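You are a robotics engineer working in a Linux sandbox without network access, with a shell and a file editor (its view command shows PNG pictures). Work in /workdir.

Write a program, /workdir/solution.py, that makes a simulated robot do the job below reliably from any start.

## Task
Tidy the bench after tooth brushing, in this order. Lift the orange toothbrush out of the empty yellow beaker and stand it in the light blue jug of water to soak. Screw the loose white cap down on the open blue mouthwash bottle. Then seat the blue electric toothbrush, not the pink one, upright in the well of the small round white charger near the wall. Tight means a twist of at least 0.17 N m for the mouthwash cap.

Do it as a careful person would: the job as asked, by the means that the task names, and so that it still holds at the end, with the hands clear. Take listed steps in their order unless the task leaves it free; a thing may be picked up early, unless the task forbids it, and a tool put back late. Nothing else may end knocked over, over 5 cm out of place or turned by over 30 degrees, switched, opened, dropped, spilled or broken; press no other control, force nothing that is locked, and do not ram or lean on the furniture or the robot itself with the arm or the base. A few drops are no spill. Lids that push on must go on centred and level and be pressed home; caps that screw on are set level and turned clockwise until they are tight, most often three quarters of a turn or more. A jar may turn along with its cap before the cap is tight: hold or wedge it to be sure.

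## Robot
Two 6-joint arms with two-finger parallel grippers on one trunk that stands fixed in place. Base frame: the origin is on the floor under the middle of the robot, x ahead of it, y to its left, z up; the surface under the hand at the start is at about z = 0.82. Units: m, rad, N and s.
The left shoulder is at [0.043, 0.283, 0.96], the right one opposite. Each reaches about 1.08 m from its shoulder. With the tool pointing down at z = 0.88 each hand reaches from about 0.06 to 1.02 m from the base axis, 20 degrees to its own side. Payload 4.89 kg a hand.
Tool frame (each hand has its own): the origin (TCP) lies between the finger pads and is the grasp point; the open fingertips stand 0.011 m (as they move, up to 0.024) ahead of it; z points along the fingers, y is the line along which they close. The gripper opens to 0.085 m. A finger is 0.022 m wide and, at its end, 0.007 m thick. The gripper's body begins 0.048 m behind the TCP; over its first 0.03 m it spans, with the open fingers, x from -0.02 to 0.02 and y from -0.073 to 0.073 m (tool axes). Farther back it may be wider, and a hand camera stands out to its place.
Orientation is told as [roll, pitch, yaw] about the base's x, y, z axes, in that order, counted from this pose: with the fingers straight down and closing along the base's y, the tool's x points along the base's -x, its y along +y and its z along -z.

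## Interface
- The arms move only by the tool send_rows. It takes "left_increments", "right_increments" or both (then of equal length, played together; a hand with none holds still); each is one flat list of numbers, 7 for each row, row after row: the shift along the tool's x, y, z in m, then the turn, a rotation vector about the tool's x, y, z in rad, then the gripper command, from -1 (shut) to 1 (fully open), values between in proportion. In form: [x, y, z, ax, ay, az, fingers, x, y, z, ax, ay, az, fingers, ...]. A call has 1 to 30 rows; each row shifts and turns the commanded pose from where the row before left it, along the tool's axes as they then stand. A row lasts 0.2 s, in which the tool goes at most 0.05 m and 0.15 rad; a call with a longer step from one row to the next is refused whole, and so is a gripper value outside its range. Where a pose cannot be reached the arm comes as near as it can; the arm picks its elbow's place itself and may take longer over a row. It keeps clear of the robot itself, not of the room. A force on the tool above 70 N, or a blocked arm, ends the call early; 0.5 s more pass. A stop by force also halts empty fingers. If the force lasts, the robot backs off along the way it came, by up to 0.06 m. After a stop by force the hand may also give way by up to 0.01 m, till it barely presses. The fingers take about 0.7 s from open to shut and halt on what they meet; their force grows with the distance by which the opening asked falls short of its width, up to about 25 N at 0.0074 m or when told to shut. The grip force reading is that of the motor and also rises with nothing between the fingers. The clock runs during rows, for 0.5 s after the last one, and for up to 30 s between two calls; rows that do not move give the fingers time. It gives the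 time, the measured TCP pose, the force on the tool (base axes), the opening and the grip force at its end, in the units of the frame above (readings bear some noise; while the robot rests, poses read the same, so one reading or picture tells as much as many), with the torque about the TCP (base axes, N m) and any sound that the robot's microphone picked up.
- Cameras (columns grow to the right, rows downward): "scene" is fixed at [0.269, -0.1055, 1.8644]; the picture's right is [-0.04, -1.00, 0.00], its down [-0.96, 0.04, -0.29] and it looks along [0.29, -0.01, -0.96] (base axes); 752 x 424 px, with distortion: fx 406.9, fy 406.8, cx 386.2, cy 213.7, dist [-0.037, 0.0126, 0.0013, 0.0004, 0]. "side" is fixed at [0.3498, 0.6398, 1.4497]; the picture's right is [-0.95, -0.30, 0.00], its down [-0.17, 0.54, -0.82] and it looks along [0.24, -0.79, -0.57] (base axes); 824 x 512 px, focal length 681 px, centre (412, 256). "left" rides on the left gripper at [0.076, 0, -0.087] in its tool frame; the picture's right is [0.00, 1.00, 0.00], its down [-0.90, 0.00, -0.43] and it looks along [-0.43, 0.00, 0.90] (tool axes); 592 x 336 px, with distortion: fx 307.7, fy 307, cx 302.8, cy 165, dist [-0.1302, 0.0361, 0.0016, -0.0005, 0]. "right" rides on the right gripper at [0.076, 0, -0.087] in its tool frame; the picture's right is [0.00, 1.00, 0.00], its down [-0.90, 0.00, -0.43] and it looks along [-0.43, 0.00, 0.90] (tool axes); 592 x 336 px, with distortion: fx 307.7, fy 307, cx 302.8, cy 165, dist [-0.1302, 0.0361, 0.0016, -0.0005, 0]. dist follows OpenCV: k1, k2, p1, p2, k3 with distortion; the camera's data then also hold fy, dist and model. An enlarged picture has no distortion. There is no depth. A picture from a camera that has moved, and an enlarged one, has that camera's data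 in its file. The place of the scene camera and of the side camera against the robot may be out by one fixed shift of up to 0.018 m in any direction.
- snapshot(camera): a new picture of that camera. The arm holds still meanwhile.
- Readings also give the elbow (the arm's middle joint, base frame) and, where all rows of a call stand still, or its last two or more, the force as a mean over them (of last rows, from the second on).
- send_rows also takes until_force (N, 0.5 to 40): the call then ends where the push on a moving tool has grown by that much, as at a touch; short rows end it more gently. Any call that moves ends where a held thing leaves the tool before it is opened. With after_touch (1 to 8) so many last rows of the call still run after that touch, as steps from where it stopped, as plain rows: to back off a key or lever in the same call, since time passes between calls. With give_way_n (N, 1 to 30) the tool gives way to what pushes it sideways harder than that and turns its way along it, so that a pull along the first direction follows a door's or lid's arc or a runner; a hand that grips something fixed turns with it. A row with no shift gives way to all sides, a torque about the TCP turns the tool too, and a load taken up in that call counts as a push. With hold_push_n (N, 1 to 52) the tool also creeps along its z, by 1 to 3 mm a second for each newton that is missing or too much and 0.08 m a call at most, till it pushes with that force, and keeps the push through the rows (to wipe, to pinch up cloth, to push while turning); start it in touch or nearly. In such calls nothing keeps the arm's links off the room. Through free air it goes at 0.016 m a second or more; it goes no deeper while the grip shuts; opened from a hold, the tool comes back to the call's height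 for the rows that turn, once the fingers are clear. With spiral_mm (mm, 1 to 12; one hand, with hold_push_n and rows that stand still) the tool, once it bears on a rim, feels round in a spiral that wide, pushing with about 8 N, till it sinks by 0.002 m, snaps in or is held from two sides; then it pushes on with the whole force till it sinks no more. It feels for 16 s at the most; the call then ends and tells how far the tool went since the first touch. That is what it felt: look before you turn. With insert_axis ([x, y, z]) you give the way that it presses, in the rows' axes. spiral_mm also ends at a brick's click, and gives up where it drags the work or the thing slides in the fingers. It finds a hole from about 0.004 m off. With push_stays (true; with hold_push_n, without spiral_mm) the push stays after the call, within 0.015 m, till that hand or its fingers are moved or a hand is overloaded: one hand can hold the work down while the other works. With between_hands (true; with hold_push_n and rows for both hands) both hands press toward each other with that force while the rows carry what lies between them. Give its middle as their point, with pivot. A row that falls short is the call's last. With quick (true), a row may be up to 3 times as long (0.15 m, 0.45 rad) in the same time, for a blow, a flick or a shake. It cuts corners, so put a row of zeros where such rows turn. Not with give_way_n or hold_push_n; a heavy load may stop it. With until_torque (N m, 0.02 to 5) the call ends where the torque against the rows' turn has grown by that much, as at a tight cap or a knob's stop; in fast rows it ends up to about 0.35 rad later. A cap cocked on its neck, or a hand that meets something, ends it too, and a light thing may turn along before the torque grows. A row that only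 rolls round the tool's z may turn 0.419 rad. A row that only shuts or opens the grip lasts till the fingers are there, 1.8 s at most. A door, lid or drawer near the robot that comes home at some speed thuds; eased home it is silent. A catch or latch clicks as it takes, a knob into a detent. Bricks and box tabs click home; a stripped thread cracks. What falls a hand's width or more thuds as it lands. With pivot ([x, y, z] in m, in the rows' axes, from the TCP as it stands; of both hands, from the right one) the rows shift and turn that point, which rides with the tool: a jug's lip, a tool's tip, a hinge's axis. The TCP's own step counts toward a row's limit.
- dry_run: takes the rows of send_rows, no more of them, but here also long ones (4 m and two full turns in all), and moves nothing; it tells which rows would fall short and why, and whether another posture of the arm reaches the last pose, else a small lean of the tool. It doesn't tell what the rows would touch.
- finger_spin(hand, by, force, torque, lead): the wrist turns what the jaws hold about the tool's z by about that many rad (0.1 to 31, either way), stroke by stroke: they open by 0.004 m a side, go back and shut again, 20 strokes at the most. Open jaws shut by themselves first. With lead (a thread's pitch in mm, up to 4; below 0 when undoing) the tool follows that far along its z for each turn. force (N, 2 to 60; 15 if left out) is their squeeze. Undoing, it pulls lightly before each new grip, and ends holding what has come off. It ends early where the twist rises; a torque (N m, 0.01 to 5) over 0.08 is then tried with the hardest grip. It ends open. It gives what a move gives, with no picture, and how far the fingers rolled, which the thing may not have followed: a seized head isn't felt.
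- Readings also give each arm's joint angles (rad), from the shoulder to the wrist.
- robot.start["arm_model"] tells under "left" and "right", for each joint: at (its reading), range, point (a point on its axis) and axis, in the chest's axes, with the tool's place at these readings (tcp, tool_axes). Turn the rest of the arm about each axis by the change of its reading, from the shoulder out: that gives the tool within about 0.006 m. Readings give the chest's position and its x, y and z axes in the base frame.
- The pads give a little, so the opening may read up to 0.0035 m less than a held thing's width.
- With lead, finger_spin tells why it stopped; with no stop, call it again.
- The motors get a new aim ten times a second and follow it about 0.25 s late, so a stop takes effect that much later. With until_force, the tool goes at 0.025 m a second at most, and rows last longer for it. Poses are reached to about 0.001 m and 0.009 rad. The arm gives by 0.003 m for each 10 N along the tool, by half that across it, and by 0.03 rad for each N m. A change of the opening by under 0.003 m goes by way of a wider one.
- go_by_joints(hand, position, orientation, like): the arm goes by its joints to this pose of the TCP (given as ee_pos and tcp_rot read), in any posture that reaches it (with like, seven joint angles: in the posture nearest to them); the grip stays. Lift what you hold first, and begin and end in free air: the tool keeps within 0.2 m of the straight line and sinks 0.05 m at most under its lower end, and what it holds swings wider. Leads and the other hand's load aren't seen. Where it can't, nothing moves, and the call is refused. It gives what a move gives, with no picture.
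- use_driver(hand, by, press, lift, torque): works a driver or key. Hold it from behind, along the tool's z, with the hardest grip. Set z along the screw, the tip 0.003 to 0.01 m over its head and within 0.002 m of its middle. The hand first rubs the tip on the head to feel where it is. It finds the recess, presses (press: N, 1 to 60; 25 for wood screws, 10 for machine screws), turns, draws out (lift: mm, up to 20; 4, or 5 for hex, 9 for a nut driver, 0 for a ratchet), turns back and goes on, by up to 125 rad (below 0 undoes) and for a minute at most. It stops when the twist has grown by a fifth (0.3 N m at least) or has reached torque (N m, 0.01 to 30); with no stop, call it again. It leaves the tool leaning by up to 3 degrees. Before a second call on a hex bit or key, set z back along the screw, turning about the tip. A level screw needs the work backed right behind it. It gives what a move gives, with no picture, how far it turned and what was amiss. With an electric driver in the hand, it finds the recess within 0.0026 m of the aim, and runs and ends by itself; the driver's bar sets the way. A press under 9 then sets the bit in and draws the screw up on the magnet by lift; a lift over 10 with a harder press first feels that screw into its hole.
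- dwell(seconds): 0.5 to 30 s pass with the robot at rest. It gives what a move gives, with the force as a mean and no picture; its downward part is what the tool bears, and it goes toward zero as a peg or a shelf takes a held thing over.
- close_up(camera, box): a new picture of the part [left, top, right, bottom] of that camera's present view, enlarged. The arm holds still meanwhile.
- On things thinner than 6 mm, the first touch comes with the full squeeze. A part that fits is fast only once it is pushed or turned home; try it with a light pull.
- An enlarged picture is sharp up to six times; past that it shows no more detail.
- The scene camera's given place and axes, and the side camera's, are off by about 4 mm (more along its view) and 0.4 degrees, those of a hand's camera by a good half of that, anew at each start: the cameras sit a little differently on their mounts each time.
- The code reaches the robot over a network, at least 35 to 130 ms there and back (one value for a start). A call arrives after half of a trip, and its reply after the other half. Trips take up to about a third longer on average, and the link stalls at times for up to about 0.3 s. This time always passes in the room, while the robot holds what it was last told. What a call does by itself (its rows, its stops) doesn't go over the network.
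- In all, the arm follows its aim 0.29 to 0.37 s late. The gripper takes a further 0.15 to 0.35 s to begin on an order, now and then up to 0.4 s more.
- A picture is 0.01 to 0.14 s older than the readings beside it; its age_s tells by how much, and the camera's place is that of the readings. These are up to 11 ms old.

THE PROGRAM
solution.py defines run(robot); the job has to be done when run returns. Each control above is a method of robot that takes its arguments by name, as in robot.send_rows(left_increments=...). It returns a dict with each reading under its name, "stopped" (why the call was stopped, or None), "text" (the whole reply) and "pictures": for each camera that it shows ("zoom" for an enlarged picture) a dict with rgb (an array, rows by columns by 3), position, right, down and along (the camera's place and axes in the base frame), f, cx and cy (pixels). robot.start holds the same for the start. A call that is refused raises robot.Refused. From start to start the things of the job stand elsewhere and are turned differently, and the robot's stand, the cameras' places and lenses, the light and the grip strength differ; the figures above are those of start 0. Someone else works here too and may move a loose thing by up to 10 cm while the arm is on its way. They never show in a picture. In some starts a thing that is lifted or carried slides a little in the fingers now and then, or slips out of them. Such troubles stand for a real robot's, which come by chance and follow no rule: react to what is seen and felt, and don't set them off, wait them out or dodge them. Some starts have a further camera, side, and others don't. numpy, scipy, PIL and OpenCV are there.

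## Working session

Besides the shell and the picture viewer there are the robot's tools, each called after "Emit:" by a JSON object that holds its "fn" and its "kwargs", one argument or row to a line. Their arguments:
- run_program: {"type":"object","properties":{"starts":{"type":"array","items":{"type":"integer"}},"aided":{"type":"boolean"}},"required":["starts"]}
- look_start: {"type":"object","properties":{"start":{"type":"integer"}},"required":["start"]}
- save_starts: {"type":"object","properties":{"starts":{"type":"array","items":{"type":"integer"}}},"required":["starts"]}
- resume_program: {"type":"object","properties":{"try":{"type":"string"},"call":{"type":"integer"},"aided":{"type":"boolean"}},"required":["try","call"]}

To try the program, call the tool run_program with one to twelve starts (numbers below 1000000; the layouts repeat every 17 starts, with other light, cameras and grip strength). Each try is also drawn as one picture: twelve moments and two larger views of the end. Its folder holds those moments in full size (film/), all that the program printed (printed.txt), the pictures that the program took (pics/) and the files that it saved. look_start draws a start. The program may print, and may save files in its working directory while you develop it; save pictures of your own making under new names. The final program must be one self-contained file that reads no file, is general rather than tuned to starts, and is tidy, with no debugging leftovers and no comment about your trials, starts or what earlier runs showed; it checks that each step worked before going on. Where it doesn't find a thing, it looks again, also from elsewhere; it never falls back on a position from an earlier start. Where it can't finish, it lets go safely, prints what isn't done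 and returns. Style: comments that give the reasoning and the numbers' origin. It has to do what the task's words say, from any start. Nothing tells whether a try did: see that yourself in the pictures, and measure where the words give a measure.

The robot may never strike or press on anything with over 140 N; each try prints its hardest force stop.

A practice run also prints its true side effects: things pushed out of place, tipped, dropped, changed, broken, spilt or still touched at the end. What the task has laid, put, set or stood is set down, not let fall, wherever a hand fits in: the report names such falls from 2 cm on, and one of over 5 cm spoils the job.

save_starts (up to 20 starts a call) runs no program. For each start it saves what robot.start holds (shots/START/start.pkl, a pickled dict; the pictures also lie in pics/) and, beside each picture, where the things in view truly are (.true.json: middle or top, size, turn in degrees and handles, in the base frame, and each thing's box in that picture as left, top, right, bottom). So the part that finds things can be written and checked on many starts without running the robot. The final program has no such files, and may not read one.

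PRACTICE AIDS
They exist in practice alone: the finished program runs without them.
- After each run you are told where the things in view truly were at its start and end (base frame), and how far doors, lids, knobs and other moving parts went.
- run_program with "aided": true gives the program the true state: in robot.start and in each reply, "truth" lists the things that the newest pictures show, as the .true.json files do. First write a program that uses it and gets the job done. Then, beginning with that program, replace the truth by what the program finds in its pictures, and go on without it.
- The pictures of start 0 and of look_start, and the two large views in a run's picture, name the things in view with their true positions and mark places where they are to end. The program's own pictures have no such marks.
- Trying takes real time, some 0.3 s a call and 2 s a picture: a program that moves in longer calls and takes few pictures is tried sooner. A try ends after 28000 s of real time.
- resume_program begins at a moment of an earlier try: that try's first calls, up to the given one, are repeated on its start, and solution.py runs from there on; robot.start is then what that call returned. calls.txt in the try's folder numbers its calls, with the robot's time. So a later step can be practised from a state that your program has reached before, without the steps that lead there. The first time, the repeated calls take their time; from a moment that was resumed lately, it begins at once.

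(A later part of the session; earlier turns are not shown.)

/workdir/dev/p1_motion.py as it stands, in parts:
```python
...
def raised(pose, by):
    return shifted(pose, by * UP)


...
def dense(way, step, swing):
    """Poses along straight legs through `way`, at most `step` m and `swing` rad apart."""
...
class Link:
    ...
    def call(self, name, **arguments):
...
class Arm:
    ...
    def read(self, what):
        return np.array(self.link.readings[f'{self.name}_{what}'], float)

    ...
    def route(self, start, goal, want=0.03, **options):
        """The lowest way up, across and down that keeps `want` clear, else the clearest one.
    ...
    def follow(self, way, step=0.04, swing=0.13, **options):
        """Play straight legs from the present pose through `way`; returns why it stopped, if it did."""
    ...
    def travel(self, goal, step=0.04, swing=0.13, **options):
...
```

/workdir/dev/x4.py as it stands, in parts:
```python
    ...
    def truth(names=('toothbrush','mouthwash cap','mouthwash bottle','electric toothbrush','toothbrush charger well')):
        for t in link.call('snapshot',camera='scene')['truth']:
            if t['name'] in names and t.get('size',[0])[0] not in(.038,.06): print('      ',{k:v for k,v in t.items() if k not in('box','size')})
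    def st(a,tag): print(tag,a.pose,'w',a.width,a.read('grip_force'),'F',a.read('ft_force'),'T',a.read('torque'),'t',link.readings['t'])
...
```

```bash
cd /workdir; ls; ls dev tools runs; cat dev/p1_motion.py
```

```text
dev
out
pics
runs
shots
solution.py
start0
tools
dev:
core.py
kin.py
p1_motion.py
x1.py
x2.py
x3.py
x4.py

runs:
002_start9
003_start9
004_start9
005_start4
005_start9
006_start9

tools:
mont.py
rect.py
scan.py
summ.py
import cv2
import numpy as np
from scipy.ndimage import map_coordinates
from scipy.optimize import least_squares
from scipy.spatial.transform import Rotation

# ---------------------------------------------------------------------------
# Geometry. A pose is (x, y, z, yaw, pitch): the fingers always close along a
# level line. Pitch 0 points them down; a positive pitch points them toward the
# heading `yaw` with the camera underneath, a negative one away from it with
# the camera on top.
# ---------------------------------------------------------------------------
deg = np.radians
UP = np.array([0.0, 0.0, 1.0])
FINGERS_DOWN = np.diag([-1.0, 1.0, -1.0])
BENCH = 0.82                                # height of the bench, from the brief
FULL_OPEN = 0.085
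CAMERA_AT = np.array([0.076, 0.0, -0.087])  # hand camera in the tool frame
CAMERA_SQUINT = deg(25.5)                   # its view leans this far toward the fingers


class Trouble(Exception):
    """A step did not go as planned; the message says what was seen or felt."""


def unit(v):
    v = np.asarray(v, float)
    return v / np.linalg.norm(v, axis=-1, keepdims=True)


def turn(axis, angle):
    """Rotation matrix about an axis, or a stack of them for an array of angles."""
    return Rotation.from_rotvec(np.multiply.outer(angle, np.asarray(axis, float))).as_matrix()


def angle_about(axis, a, b):
    """The signed turn about `axis` that takes a to b."""
    def dot(u, v):
        return np.sum(u * v, -1)
    return np.arctan2(dot(np.cross(a, b), axis), dot(a, b) - dot(a, axis) * dot(b, axis))


def wrap(angle):
    return (angle + np.pi) % (2 * np.pi) - np.pi


def heading(angle):
    return np.array([np.cos(angle), np.sin(angle), 0.0])


def bearing(v):
    return np.arctan2(v[1], v[0])


def apart(a, b):
    """Level distance between two places."""
    return float(np.hypot(a[0] - b[0], a[1] - b[1]))


def make_pose(point, yaw, pitch):
    return np.array([*point, yaw, pitch], float)


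def tool_axes(pose):
    pose = np.asarray(pose)
    return turn(UP, pose[..., 3]) @ turn([0, 1, 0], -pose[..., 4]) @ FINGERS_DOWN


def shifted(pose, by):
    return pose + np.array([*by, 0.0, 0.0])


def raised(pose, by):
    return shifted(pose, by * UP)


def backed(pose, by):
    """The pose drawn back along its own fingers."""
    return shifted(pose, -by * tool_axes(pose)[:, 2])


def view_pose(target, distance, yaw, slant):
    """The hand camera looks at `target`, its view slanted off plumb toward `yaw`."""
    pose = make_pose(target, yaw, slant - CAMERA_SQUINT)
    sight = np.sin(slant) * heading(yaw) - np.cos(slant) * UP
    return shifted(pose, -distance * sight - tool_axes(pose) @ CAMERA_AT)


def dense(way, step, swing):
    """Poses along straight legs through `way`, at most `step` m and `swing` rad apart."""
    out = [way[0]]
    for a, b in zip(way, way[1:]):
        count = max(np.linalg.norm((b - a)[:3]) / step, np.linalg.norm((b - a)[3:]) / swing)
        out.extend(np.linspace(a, b, int(np.ceil(max(count, 1))) + 1)[1:])
    return np.array(out)


# ---------------------------------------------------------------------------
# Clearance. The robot is a cloud of balls (x, y, z, radius); the things on the
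# bench are upright posts (x, y, radius, top).
# ---------------------------------------------------------------------------
def beads(a, b, radius, gap=None):
    count = int(np.linalg.norm(np.subtract(b, a)) / (gap or 0.8 * radius)) + 2
    return np.c_[np.linspace(a, b, count), np.full(count, radius)]


def fingertip(width):
    """How far the tips stand ahead of the TCP: the linkage swings them forward as it shuts."""
    return np.interp(width, [0.03, 0.04, 0.06, 0.085], [0.024, 0.023, 0.019, 0.011])


def hand_balls(width):
    """The hand's outline in the tool frame, as measured in side and front views of it."""
    tip, half = fingertip(width), width / 2
    parts = [beads([0, 0, -0.125], [0, 0, -0.2], 0.042),              # body and flange
             beads([0, -0.022, -0.072], [0, 0.022, -0.072], 0.026),    # palm
             beads([-0.044, 0, -0.098], [-0.044, 0, -0.106], 0.024),   # cable box
             beads([0.04, 0, -0.12], [0.07, 0, -0.105], 0.008, 0.015),  # camera stalk
             [[0.081, 0, -0.098, 0.021]]]                              # camera
    for side in (1, -1):
        for x in (-0.005, 0.005):
            pad, root = [x, side * (half + 0.006), tip - 0.006], [x, side * (half + 0.007), tip - 0.036]
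            joint, knuckle = [x, side * (half + 0.022), tip - 0.05], [x, side * 0.058, tip - 0.092]
            parts += [beads(pad, root, 0.007, 0.011), beads(joint, knuckle, 0.012, 0.015),
                      [[x, side * (half + 0.007), tip - 0.048, 0.012]]]
    return np.vstack(parts)


def place(balls, origins, axes):
    """The balls carried to each of a stack of frames."""
    centres = np.einsum('nij,kj->nki', axes, balls[:, :3]) + origins[:, None]
    return np.concatenate([centres, np.broadcast_to(balls[:, 3:], centres.shape[:2] + (1,))], 2)


def gap_to_posts(balls, posts):
    posts, balls = np.asarray(posts, float), balls[..., None, :]
    side = np.hypot(balls[..., 0] - posts[:, 0], balls[..., 1] - posts[:, 1]) - posts[:, 2]
    top = balls[..., 2] - posts[:, 3]
    gap = np.where((side > 0) & (top > 0), np.hypot(side, top), np.maximum(side, top))
    return (gap - balls[..., 3]).min((-1, -2))


def gap_to_balls(balls, others):
    a, b = balls[..., :3], others[:, :3]
    squared = np.sum(a * a, -1)[..., None] + np.sum(b * b, -1) - 2 * a @ b.T
    return (np.sqrt(squared.clip(0)) - balls[..., 3:] - others[:, 3]).min((-1, -2))


class Linkage:
    """One arm's kinematics, from the arm_model that the robot gives."""
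    JOINTS = [0, 1, 3, 4, 5, 6]             # the third of the seven readings is a dummy

    def __init__(self, model, chest):
        self.home, self.limits = np.array(model['at'])[self.JOINTS], np.array(model['range'])[self.JOINTS]
        self.points = p = np.array(model['point'])[self.JOINTS] + chest
        self.axes = a = unit(np.array(model['axis'])[self.JOINTS])
        self.tcp = np.array(model['tcp']) + chest
        self.tool = Rotation.from_matrix(np.array(model['tool_axes']).T).as_matrix()
        self.wrist = w = p[4] + a[4] * ((p[5] - p[4]) @ a[4])    # where the last two axes cross
        elbow = p[2] + a[1] * ((p[1] - p[2]) @ a[1])

        def beyond(start, end):             # a joint's housing ends past the crossing of the axes
            return end + 0.018 * unit(end - start)
        self.links = {1: np.vstack([beads(p[1], elbow, 0.062), beads(elbow, p[2], 0.062)]),
                      2: beads(p[2], p[3], 0.046),
                      3: beads(beyond(p[4], p[3]), p[4], 0.046),
                      4: np.vstack([beads(beyond(w, p[4]), w, 0.046), beads(p[5], beyond(p[5], w), 0.046)])}

    def balls(self, joints):
        axes, origins, out = np.tile(np.eye(3), (len(joints), 1, 1)), np.zeros((len(joints), 3)), []
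        for i in range(5):
            step = turn(self.axes[i], joints[:, i] - self.home[i])
            origins = origins + np.einsum('nij,nj->ni', axes, self.points[i] - step @ self.points[i])
            axes = axes @ step
            if i in self.links:
                out.append(place(self.links[i], origins, axes))
        return np.concatenate(out, 1)

    def solve(self, poses):
        """Joint angles for the poses in the posture of the start, and which of them are sound."""
        p, a, across = self.points, self.axes, self.axes[1]

        def flat(v, axis):
            return v - np.multiply.outer(v @ axis, axis)
        spin = tool_axes(poses) @ self.tool.T
        # The wrist keeps a fixed offset from the plane of the arm, which gives the first joint.
        wrist = poses[:, :3] + spin @ (self.wrist - self.tcp) - p[0]
        offset = across @ (self.wrist - p[0]) / np.linalg.norm(flat(wrist, a[0]), axis=1)
        side = np.sign(angle_about(a[0], across, self.wrist - p[0]))
        base = angle_about(a[0], across, wrist) - side * np.arccos(offset.clip(-1, 1))
        undo = turn(a[0], -base)
        wrist, spin = np.einsum('nij,nj->ni', undo, wrist) + p[0], undo @ spin
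        # The next three joints are parallel: their sum points the fifth axis square to the tool.
        total = angle_about(across, np.cross(across, a[5]), np.cross(across, spin @ a[5]))
        reach = flat(wrist - turn(across, total) @ (self.wrist - p[4]) - p[1], across)
        upper, fore = flat(p[2] - p[1], across), flat(p[4] - p[2], across)
        bend = angle_about(across, upper, fore)
        cosine = (np.sum(reach ** 2, 1) - upper @ upper - fore @ fore) / (2 * np.sqrt(upper @ upper * (fore @ fore)))
        elbow = np.sign(bend) * np.arccos(cosine.clip(-1, 1)) - bend
        shoulder = angle_about(across, upper + turn(across, elbow) @ fore, reach)
        spin = turn(across, -total) @ spin
        fifth = angle_about(a[4], a[5], spin @ a[5])
        sixth = angle_about(a[5], a[4], turn(a[4], -fifth) @ spin @ a[4])
        joints = self.home + np.c_[base, shoulder, elbow * np.sign(across @ a[2]),
                                   (total - shoulder - elbow) * np.sign(across @ a[3]), fifth, sixth]
        middle = self.limits.mean(1)
        joints = wrap(joints - middle) + middle
        # Stay off the stops and off the singular postures: wrist over the base,
        # elbow straight, fifth joint straight.
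        sound = ((joints > self.limits[:, 0] + 0.12) & (joints < self.limits[:, 1] - 0.12)).all(1)
        sound &= (np.abs(offset) < 0.7) & (cosine < np.cos(0.3)) & (np.abs(np.sin(joints[:, 4])) > 0.25)
        return joints, sound


class Room:
    """What stands where, as far as it has been seen."""

    def __init__(self):
        self.posts = {'mast': [(-0.02, 0.0, 0.06, 2.0)]}     # the robot's own camera mast
        self.wall = np.inf

    def gap(self, balls, skip=()):
        posts = [p for name, group in self.posts.items() if name not in skip for p in group]
        gap = gap_to_posts(balls, posts)
        if 'bench' not in skip:
            # The bench's height is known far better than the places of the things.
            gap = np.minimum(gap, (balls[..., 2] - balls[..., 3]).min(-1) - BENCH + 0.012)
        # The shelf stands 0.12 m out from the wall, its underside 0.43 m above the bench.
        to_wall = self.wall - balls[..., 0]
        to_shelf = np.hypot((to_wall - 0.12).clip(0), (BENCH + 0.43 - balls[..., 2]).clip(0))
        return np.minimum(gap, (np.minimum(to_wall, to_shelf) - balls[..., 3]).min(-1))


# ---------------------------------------------------------------------------
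# Motion
# ---------------------------------------------------------------------------
class Link:
    """The line to the robot, with its newest readings."""

    def __init__(self, robot):
        self.robot, self.readings = robot, robot.start

    def call(self, name, **arguments):
        try:
            reply = getattr(self.robot, name)(**arguments)
        except self.robot.Refused as refusal:
            raise Trouble(f'{name} was refused: {refusal}') from refusal
        if 'left_ee_pos' in reply:
            self.readings = reply
        #DBG
        if reply.get('stopped'): print('   stopped:', reply['stopped'])
        #END
        return reply


class Arm:
    def __init__(self, name, link, room):
        self.name, self.link, self.room = name, link, room
        start = link.robot.start
        self.linkage = Linkage(start['arm_model'][name], np.array(start['chest position']))
        self.asked = FULL_OPEN      # the opening last commanded
        self.load = None            # balls of the held thing in the tool frame
        self.other = None
        self.mount = np.zeros(6)    # the camera's shift and turn off its stated place

    def read(self, what):
        return np.array(self.link.readings[f'{self.name}_{what}'], float)

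    @property
    def width(self):
        return float(self.read('width'))

    @property
    def axes(self):
        return Rotation.from_euler('xyz', self.read('tcp_rot')).as_matrix() @ FINGERS_DOWN

    @property
    def pose(self):
        yaw = bearing(self.axes[:, 1]) - np.pi / 2
        along = self.axes[:, 2]
        return make_pose(self.read('ee_pos'), wrap(yaw), np.arctan2(along @ heading(yaw), -along[2]))

    def to_tool(self, point):
        return (np.asarray(point) - self.read('ee_pos')) @ self.axes

    def to_base(self, point):
        return self.read('ee_pos') + np.asarray(point) @ self.axes.T

    # ----- planning -----
    def body(self, poses, width=None):
        """Balls of the arm and hand at each pose, and whether the arm can take it."""
        poses = np.atleast_2d(poses)
        joints, sound = self.linkage.solve(poses)
        hand = place(hand_balls(self.width if width is None else width), poses[:, :3], tool_axes(poses))
        # The hand must also miss the arm's own base and upper arm.
        links = self.linkage.balls(joints)
        sound &= gap_to_posts(hand, [(*self.linkage.points[0, :2], 0.1, self.linkage.points[0, 2] + 0.08)]) > 0
        return np.concatenate([links, hand], 1), joints, sound

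    def gaps(self, poses, width=None, skip=(), load=None, other=None):
        """Least distance at each pose to the room and to the other arm; -1 where out of reach."""
        poses = np.atleast_2d(poses)
        balls, _, sound = self.body(poses, width)
        gap = self.room.gap(balls, skip)
        if load is not None:
            carried = place(load, poses[:, :3], tool_axes(poses))
            gap = np.minimum(gap, self.room.gap(carried, (*skip, 'bench')))
        if 'arm' not in skip:
            gap = np.minimum(gap, gap_to_balls(balls, self.other.body(self.other.pose)[0][0] if other is None else other))
        return np.where(sound, gap, -1.0)

    def way_gaps(self, way, **options):
        poses = dense(way, 0.015, 0.1)
        joints, _ = self.linkage.solve(poses)
        if np.abs(np.diff(joints, axis=0)).max() > 0.8:     # a joint would have to pass its stop
            return np.full(len(poses), -1.0)
        return self.gaps(poses, **options)

    def route(self, start, goal, want=0.03, **options):
        """The lowest way up, across and down that keeps `want` clear, else the clearest one.

        Returns (way, gap). Where an end is itself tighter than `want`, the way need
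        not be clearer than that end.
        """
        want = min(want, self.gaps([start, goal], **options).min() - 0.002)
        yaw = start[3] + wrap(goal[3] - start[3])
        best = None, -1.0
        for end_yaw in (yaw, yaw - np.copysign(2 * np.pi, yaw - start[3])):
            end = make_pose(goal[:3], end_yaw, goal[4])
            top = max(start[2], end[2])
            ways = [[start, end]]
            for height in top + np.array([0.0, 0.03, 0.06, 0.1, 0.15, 0.2, 0.26, 0.32]):
                a, b = raised(start, height - start[2]), raised(end, height - end[2])
                ways.append([start, a, b, end])
                # Turn the hand, or draw it in, half way: at full stretch some turns are out of reach.
                hub = make_pose([0.47, np.clip((a[1] + b[1]) / 2, -0.35, 0.35), height], *(a + b)[3:] / 2)
                ways.append([start, a, hub, b, end])
            for way in ways:
                gap = self.way_gaps(way, **options).min()
                if gap >= want and gap > -1:
                    return way, gap
                if gap > best[1] + 0.002:
                    best = way, gap
        return best

    # ----- moving -----
    def send(self, rows, **options):
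        grip = 2 * self.asked / FULL_OPEN - 1
        flat = [float(value) for row in rows for value in (*row, grip)]
        return self.link.call('send_rows', **{f'{self.name}_increments': flat}, **options)

    def follow(self, way, step=0.04, swing=0.13, **options):
        """Play straight legs from the present pose through `way`; returns why it stopped, if it did."""
        poses = dense([make_pose(self.pose[:3], way[0][3] + wrap(self.pose[3] - way[0][3]), self.pose[4]), *way],
                      step, swing)[1:]
        # 29 rows and a still one, in which the arm settles, make a call. Each call
        # starts from the measured pose, so errors do not add up.
        for first in range(0, len(poses), 29):
            point, axes, rows = self.read('ee_pos'), self.axes, []
            for pose in poses[first:first + 29]:
                new = tool_axes(pose)
                rows.append([*(pose[:3] - point) @ axes, *Rotation.from_matrix(axes.T @ new).as_rotvec()])
                point, axes = pose[:3], new
            stopped = self.send(rows + [np.zeros(6)], **options)['stopped']
            if stopped or self.miss(pose) > 0.008:
                return stopped or 'it fell short'
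        return None

    def miss(self, pose):
        """How far the hand is off a pose, a turn counting as it would 0.15 m from the TCP."""
        twist = Rotation.from_matrix(self.axes.T @ tool_axes(pose)).magnitude()
        return max(np.linalg.norm(pose[:3] - self.pose[:3]), 0.15 * twist)

    def move(self, *way, **options):
        stopped = self.follow(way, **options)
        if stopped:
            raise Trouble(f'the {self.name} arm did not arrive: {stopped}')

    def settle(self, pose, within=0.0008):
        """Long moves land 1 to 2 mm off, short ones 0.5 mm: creep onto the pose."""
        for _ in range(3):
            if self.miss(pose) < within:
                break
            self.move(pose)

    def travel(self, goal, step=0.04, swing=0.13, **options):
        way, gap = self.route(self.pose, goal, load=self.load, **options)
        #DBG
        print(f'   {self.name} travel to', np.round(goal[:3], 3), np.degrees(goal[3:]).round(), 'gap', round(gap, 3), 'legs', way and len(way) - 1, 't', self.link.readings['t'])
        #END
        if gap < min(0.003, self.gaps(self.pose, load=self.load, **options)[0] - 0.002) or way is None:
            raise Trouble(f'there is no clear way for the {self.name} arm')
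        self.move(*way[1:], step=step, swing=swing)

    def set_fingers(self, width):
        self.asked = width
        self.send([np.zeros(6)] * 2)
        return self.width

    def feel_down(self, depth, force):
        """Sink by up to `depth` till the push grows by `force`; says whether it did.

        A stop takes effect 0.3 s late, so rows of 1.2 mm overshoot by under 2 mm.
        """
        return self.follow([raised(self.pose, -depth)], step=0.0012, until_force=force)
```

```bash
cd /workdir; cat dev/x4.py; cat runs/006_start9/printed.txt; cat runs/006_start9/calls.txt | cut -c1-220
```

```text
def run(robot):
    np.set_printoptions(precision=4,suppress=True,linewidth=160)
    link=Link(robot);room=Room();L,R=Arm('left',link,room),Arm('right',link,room);L.other,R.other=R,L
    def truth(names=('toothbrush','mouthwash cap','mouthwash bottle','electric toothbrush','toothbrush charger well')):
        for t in link.call('snapshot',camera='scene')['truth']:
            if t['name'] in names and t.get('size',[0])[0] not in(.038,.06): print('      ',{k:v for k,v in t.items() if k not in('box','size')})
    def st(a,tag): print(tag,a.pose,'w',a.width,a.read('grip_force'),'F',a.read('ft_force'),'T',a.read('torque'),'t',link.readings['t'])
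    s=np.array([.05,0,0,0])
    P={'green':[(.605,.22,.03,.965),(.605,.22,.02,.991)],'soap':[(.615,.1,.032,.945),(.615,.1,.018,.985),(.585,.1,.01,.985)],'pink':[(.72,.135,.015,.975),(.716,.135,.011,1.063)],'blue':[(.72,.2,.015,.975),(.716,.2,.011,1.063)],
     'st':[(.845,.305,.056,.94),(.93,.305,.025,1.08),(.905,.305,.025,1.08)],'lamp':[(x,y,.04,.925) for x in(.8,.85,.89) for y in(-.03,.03,.075)],'beaker':[(.45,-.07,.035,.91)],'cap':[(.42,.08,.015,.838)]}
    room.posts.update({k:np.array(v)+s for k,v in P.items()});room.wall=1.09
    jug=np.array([.477,-.501,.824]);bot=np.array([.46,.249,0]);cap=np.array([.47,.08,.838]);eb=np.array([.77,.2,0]);ch=np.array([.925,.175,0])
    room.posts['jug']=[(*jug[:2],.05,.97)];room.posts['bottle']=[(*bot[:2],.022,.928)]
    L.travel(make_pose([.45,.5,1.15],0,0))
    # step 1
    g=backed(make_pose([.5,-.072+.091-.02,.914],deg(90),deg(-45)),.008)
    R.asked=.04;R.travel(backed(g,.06));R.move(g,step=.02);R.set_fingers(0);st(R,'grasp')
    R.move(raised(g,.04),step=.015);st(R,'lift');truth(['toothbrush'])
    head=(np.array([.5,-.072-.091,.914])-g[:3])@tool_axes(g);R.load=beads([0,0,0],head,.008)
    e=make_pose(jug,deg(90),deg(39));e=shifted(e,-tool_axes(e)@head)
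    R.travel(raised(e,.18),step=.03,swing=.1);truth(['toothbrush']);link.call('snapshot',camera='right')
    R.move(raised(e,.012),step=.02);st(R,'in');print(e)
    R.feel_down(.025,2.5);st(R,'touch');print(link.readings['text'][-300:]);truth(['toothbrush'])
    R.set_fingers(.04);R.load=None;st(R,'open');R.move(backed(R.pose,.06));truth(['toothbrush']);link.call('snapshot',camera='right')
    room.posts['jug']=[(*jug[:2],.06,1.01)]
    # step 2
    h=make_pose(bot+[0,.01,.872],deg(-90),deg(58))
    L.asked=.07;L.travel(backed(h,.07));L.move(h,step=.015);st(L,'pre');L.set_fingers(0);st(L,'hold');truth(['mouthwash bottle'])
    c=make_pose(cap+[0,0,.011],deg(90),0)
    R.asked=.045;R.travel(raised(c,.06));R.move(c,step=.015);R.settle(c);R.set_fingers(0);st(R,'cap')
    R.move(raised(c,.03));link.call('snapshot',camera='right');truth(['mouthwash cap'])
    n=make_pose(bot+[0,0,.93+.011],deg(130),0)
    R.travel(raised(n,.04),skip=['bottle']);R.settle(raised(n,.022));link.call('snapshot',camera='right');st(R,'over')
    R.feel_down(.03,3);st(R,'touch');st(L,' L');truth(['mouthwash cap']);link.call('snapshot',camera='right')
    for k in range(10):
        r=R.send([[0,0,0,0,0,deg(10)]]*8,hold_push_n=5,until_torque=.22);st(R,f'stroke {k}');st(L,' L');print('     ',[l for l in r['text'].split('\n') if not l.startswith(('left_','right_','chest','t:'))]);truth(['mouthwash cap','mouthwash bottle'])
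        if r['stopped']: break
        R.set_fingers(.04);p=R.pose;p[3]=deg(130);R.move(p);R.set_fingers(0);st(R,'  regrip')
    link.call('snapshot',camera='right')
    R.set_fingers(.045);R.move(raised(R.pose,.08));truth(['mouthwash cap','mouthwash bottle']);R.travel(make_pose([.45,-.3,1.15],0,0))
    L.set_fingers(.07);L.move(backed(L.pose,.08))
    # step 3
    g=make_pose(eb+[0,.006,.962],deg(-95),deg(48))
    L.asked=.05;L.travel(backed(g,.07));L.move(g,step=.015);L.settle(g);L.set_fingers(0);st(L,'ebrush');link.call('snapshot',camera='left')
    foot=(eb+[0,0,.82]-g[:3])@tool_axes(g);L.load=beads(foot+(UP*.014)@tool_axes(g),foot+(UP*.23)@tool_axes(g),.014)
    del room.posts['blue']
    L.move(raised(g,.06),step=.015);st(L,'lift');truth(['electric toothbrush'])
    e=make_pose(ch+[0,0,.837],deg(-35),deg(48));e=shifted(e,-tool_axes(e)@foot)
    L.travel(raised(e,.04),step=.02,swing=.08);L.settle(raised(e,.03));link.call('snapshot',camera='left');truth(['electric toothbrush']);st(L,'over')
    L.feel_down(.04,3);st(L,'touch');print(e);truth(['electric toothbrush','toothbrush charger well'])
    L.set_fingers(.045);L.load=None;L.move(backed(L.pose,.08),step=.015);truth(['electric toothbrush','toothbrush charger well']);link.call('snapshot',camera='left')
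   left travel to [0.45 0.5  1.15] [0. 0.] gap 0.09 legs 1 t 0.0
   right travel to [0.5   0.047 0.962] [ 90. -45.] gap 0.052 legs 1 t 2.2
grasp [ 0.5001  0.0055  0.92    1.569  -0.782 ] w 0.0118 21.1 F [ 0.  -0.3 -0.3] T [0.05 0.   0.  ] t 9.3
lift [ 0.4988  0.004   0.9594  1.5699 -0.789 ] w 0.0118 21.6 F [-0.4  0.4 -0.3] T [0.01 0.   0.  ] t 10.8
       {'name': 'toothbrush', 'centre': [0.499, -0.073, 0.958], 'yaw': -90.0, 'tilt': 0, 'foot_top_z': [0.95, 0.966]}
   right travel to [ 0.477 -0.489  1.171] [90. 39.] gap 0.026 legs 3 t 10.8
   stopped: stopped in row 23 (right hand): the held thing left the tool; the commanded pose is now the measured one
Traceback (most recent call last):
  File "solution.py", line 427, in run
    R.travel(raised(e,.18),step=.03,swing=.1);truth(['toothbrush']);link.call('snapshot',camera='right')
    ~~~~~~~~^^^^^^^^^^^^^^^^^^^^^^^^^^^^^^^^^
  File "solution.py", line 393, in travel
    self.move(*way[1:], step=step, swing=swing)
    ~~~~~~~~~^^^^^^^^^^^^^^^^^^^^^^^^^^^^^^^^^^
  File "solution.py", line 377, in move
    raise Trouble(f'the {self.name} arm did not arrive: {stopped}')
<run_path>.Trouble: the right arm did not arrive: stopped in row 23 (right hand): the held thing left the tool; the commanded pose is now the measured one
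1 2.2 s send_rows
2 6.0 s send_rows
3 7.5 s send_rows
4 9.3 s send_rows
5 10.8 s send_rows
6 10.9 s snapshot
7 16.1 s send_rows
```

View /workdir/runs/006_start9/film.png

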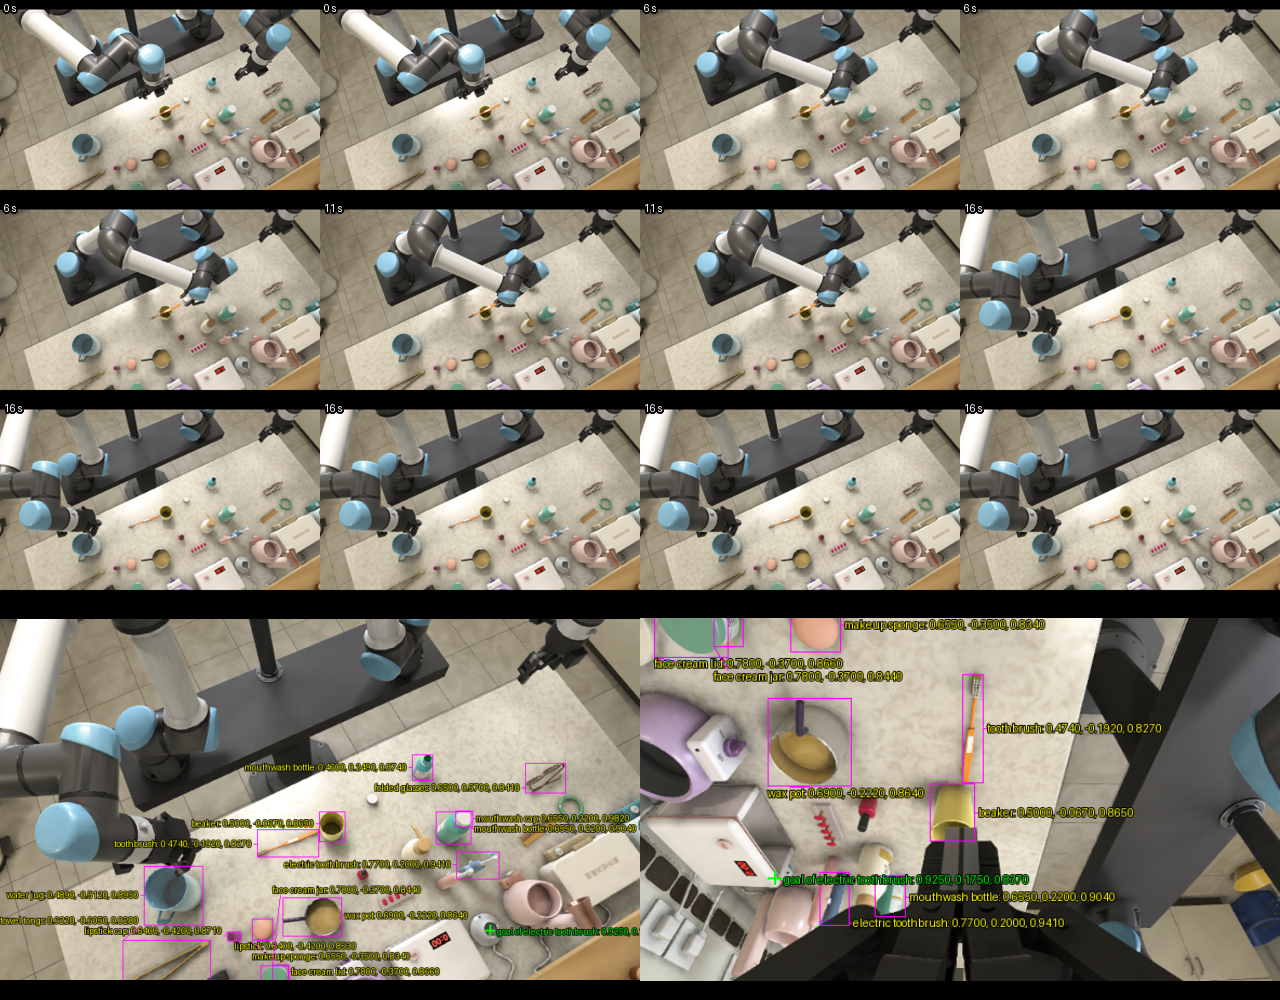

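```bash
cd /workdir; python3 - <<'E'
s=open('dev/x4.py').read()
old="    R.travel(raised(e,.18),step=.03,swing=.1);truth(['toothbrush']);link.call('snapshot',camera='right')\n"
new="""    way,_=R.route(R.pose,raised(e,.18),load=R.load)
    for p in dense(way,.09,.3)[1:]:
        why=R.follow([p],step=.03,swing=.1);st(R,'  carry');truth(['toothbrush'])
        if why: break
    link.call('snapshot',camera='right')
"""
assert old in s
open('dev/x4.py','w').write(s.replace(old,new))
E
cat dev/p1_motion.py dev/x4.py > solution.py
```

```text
(no output)
```

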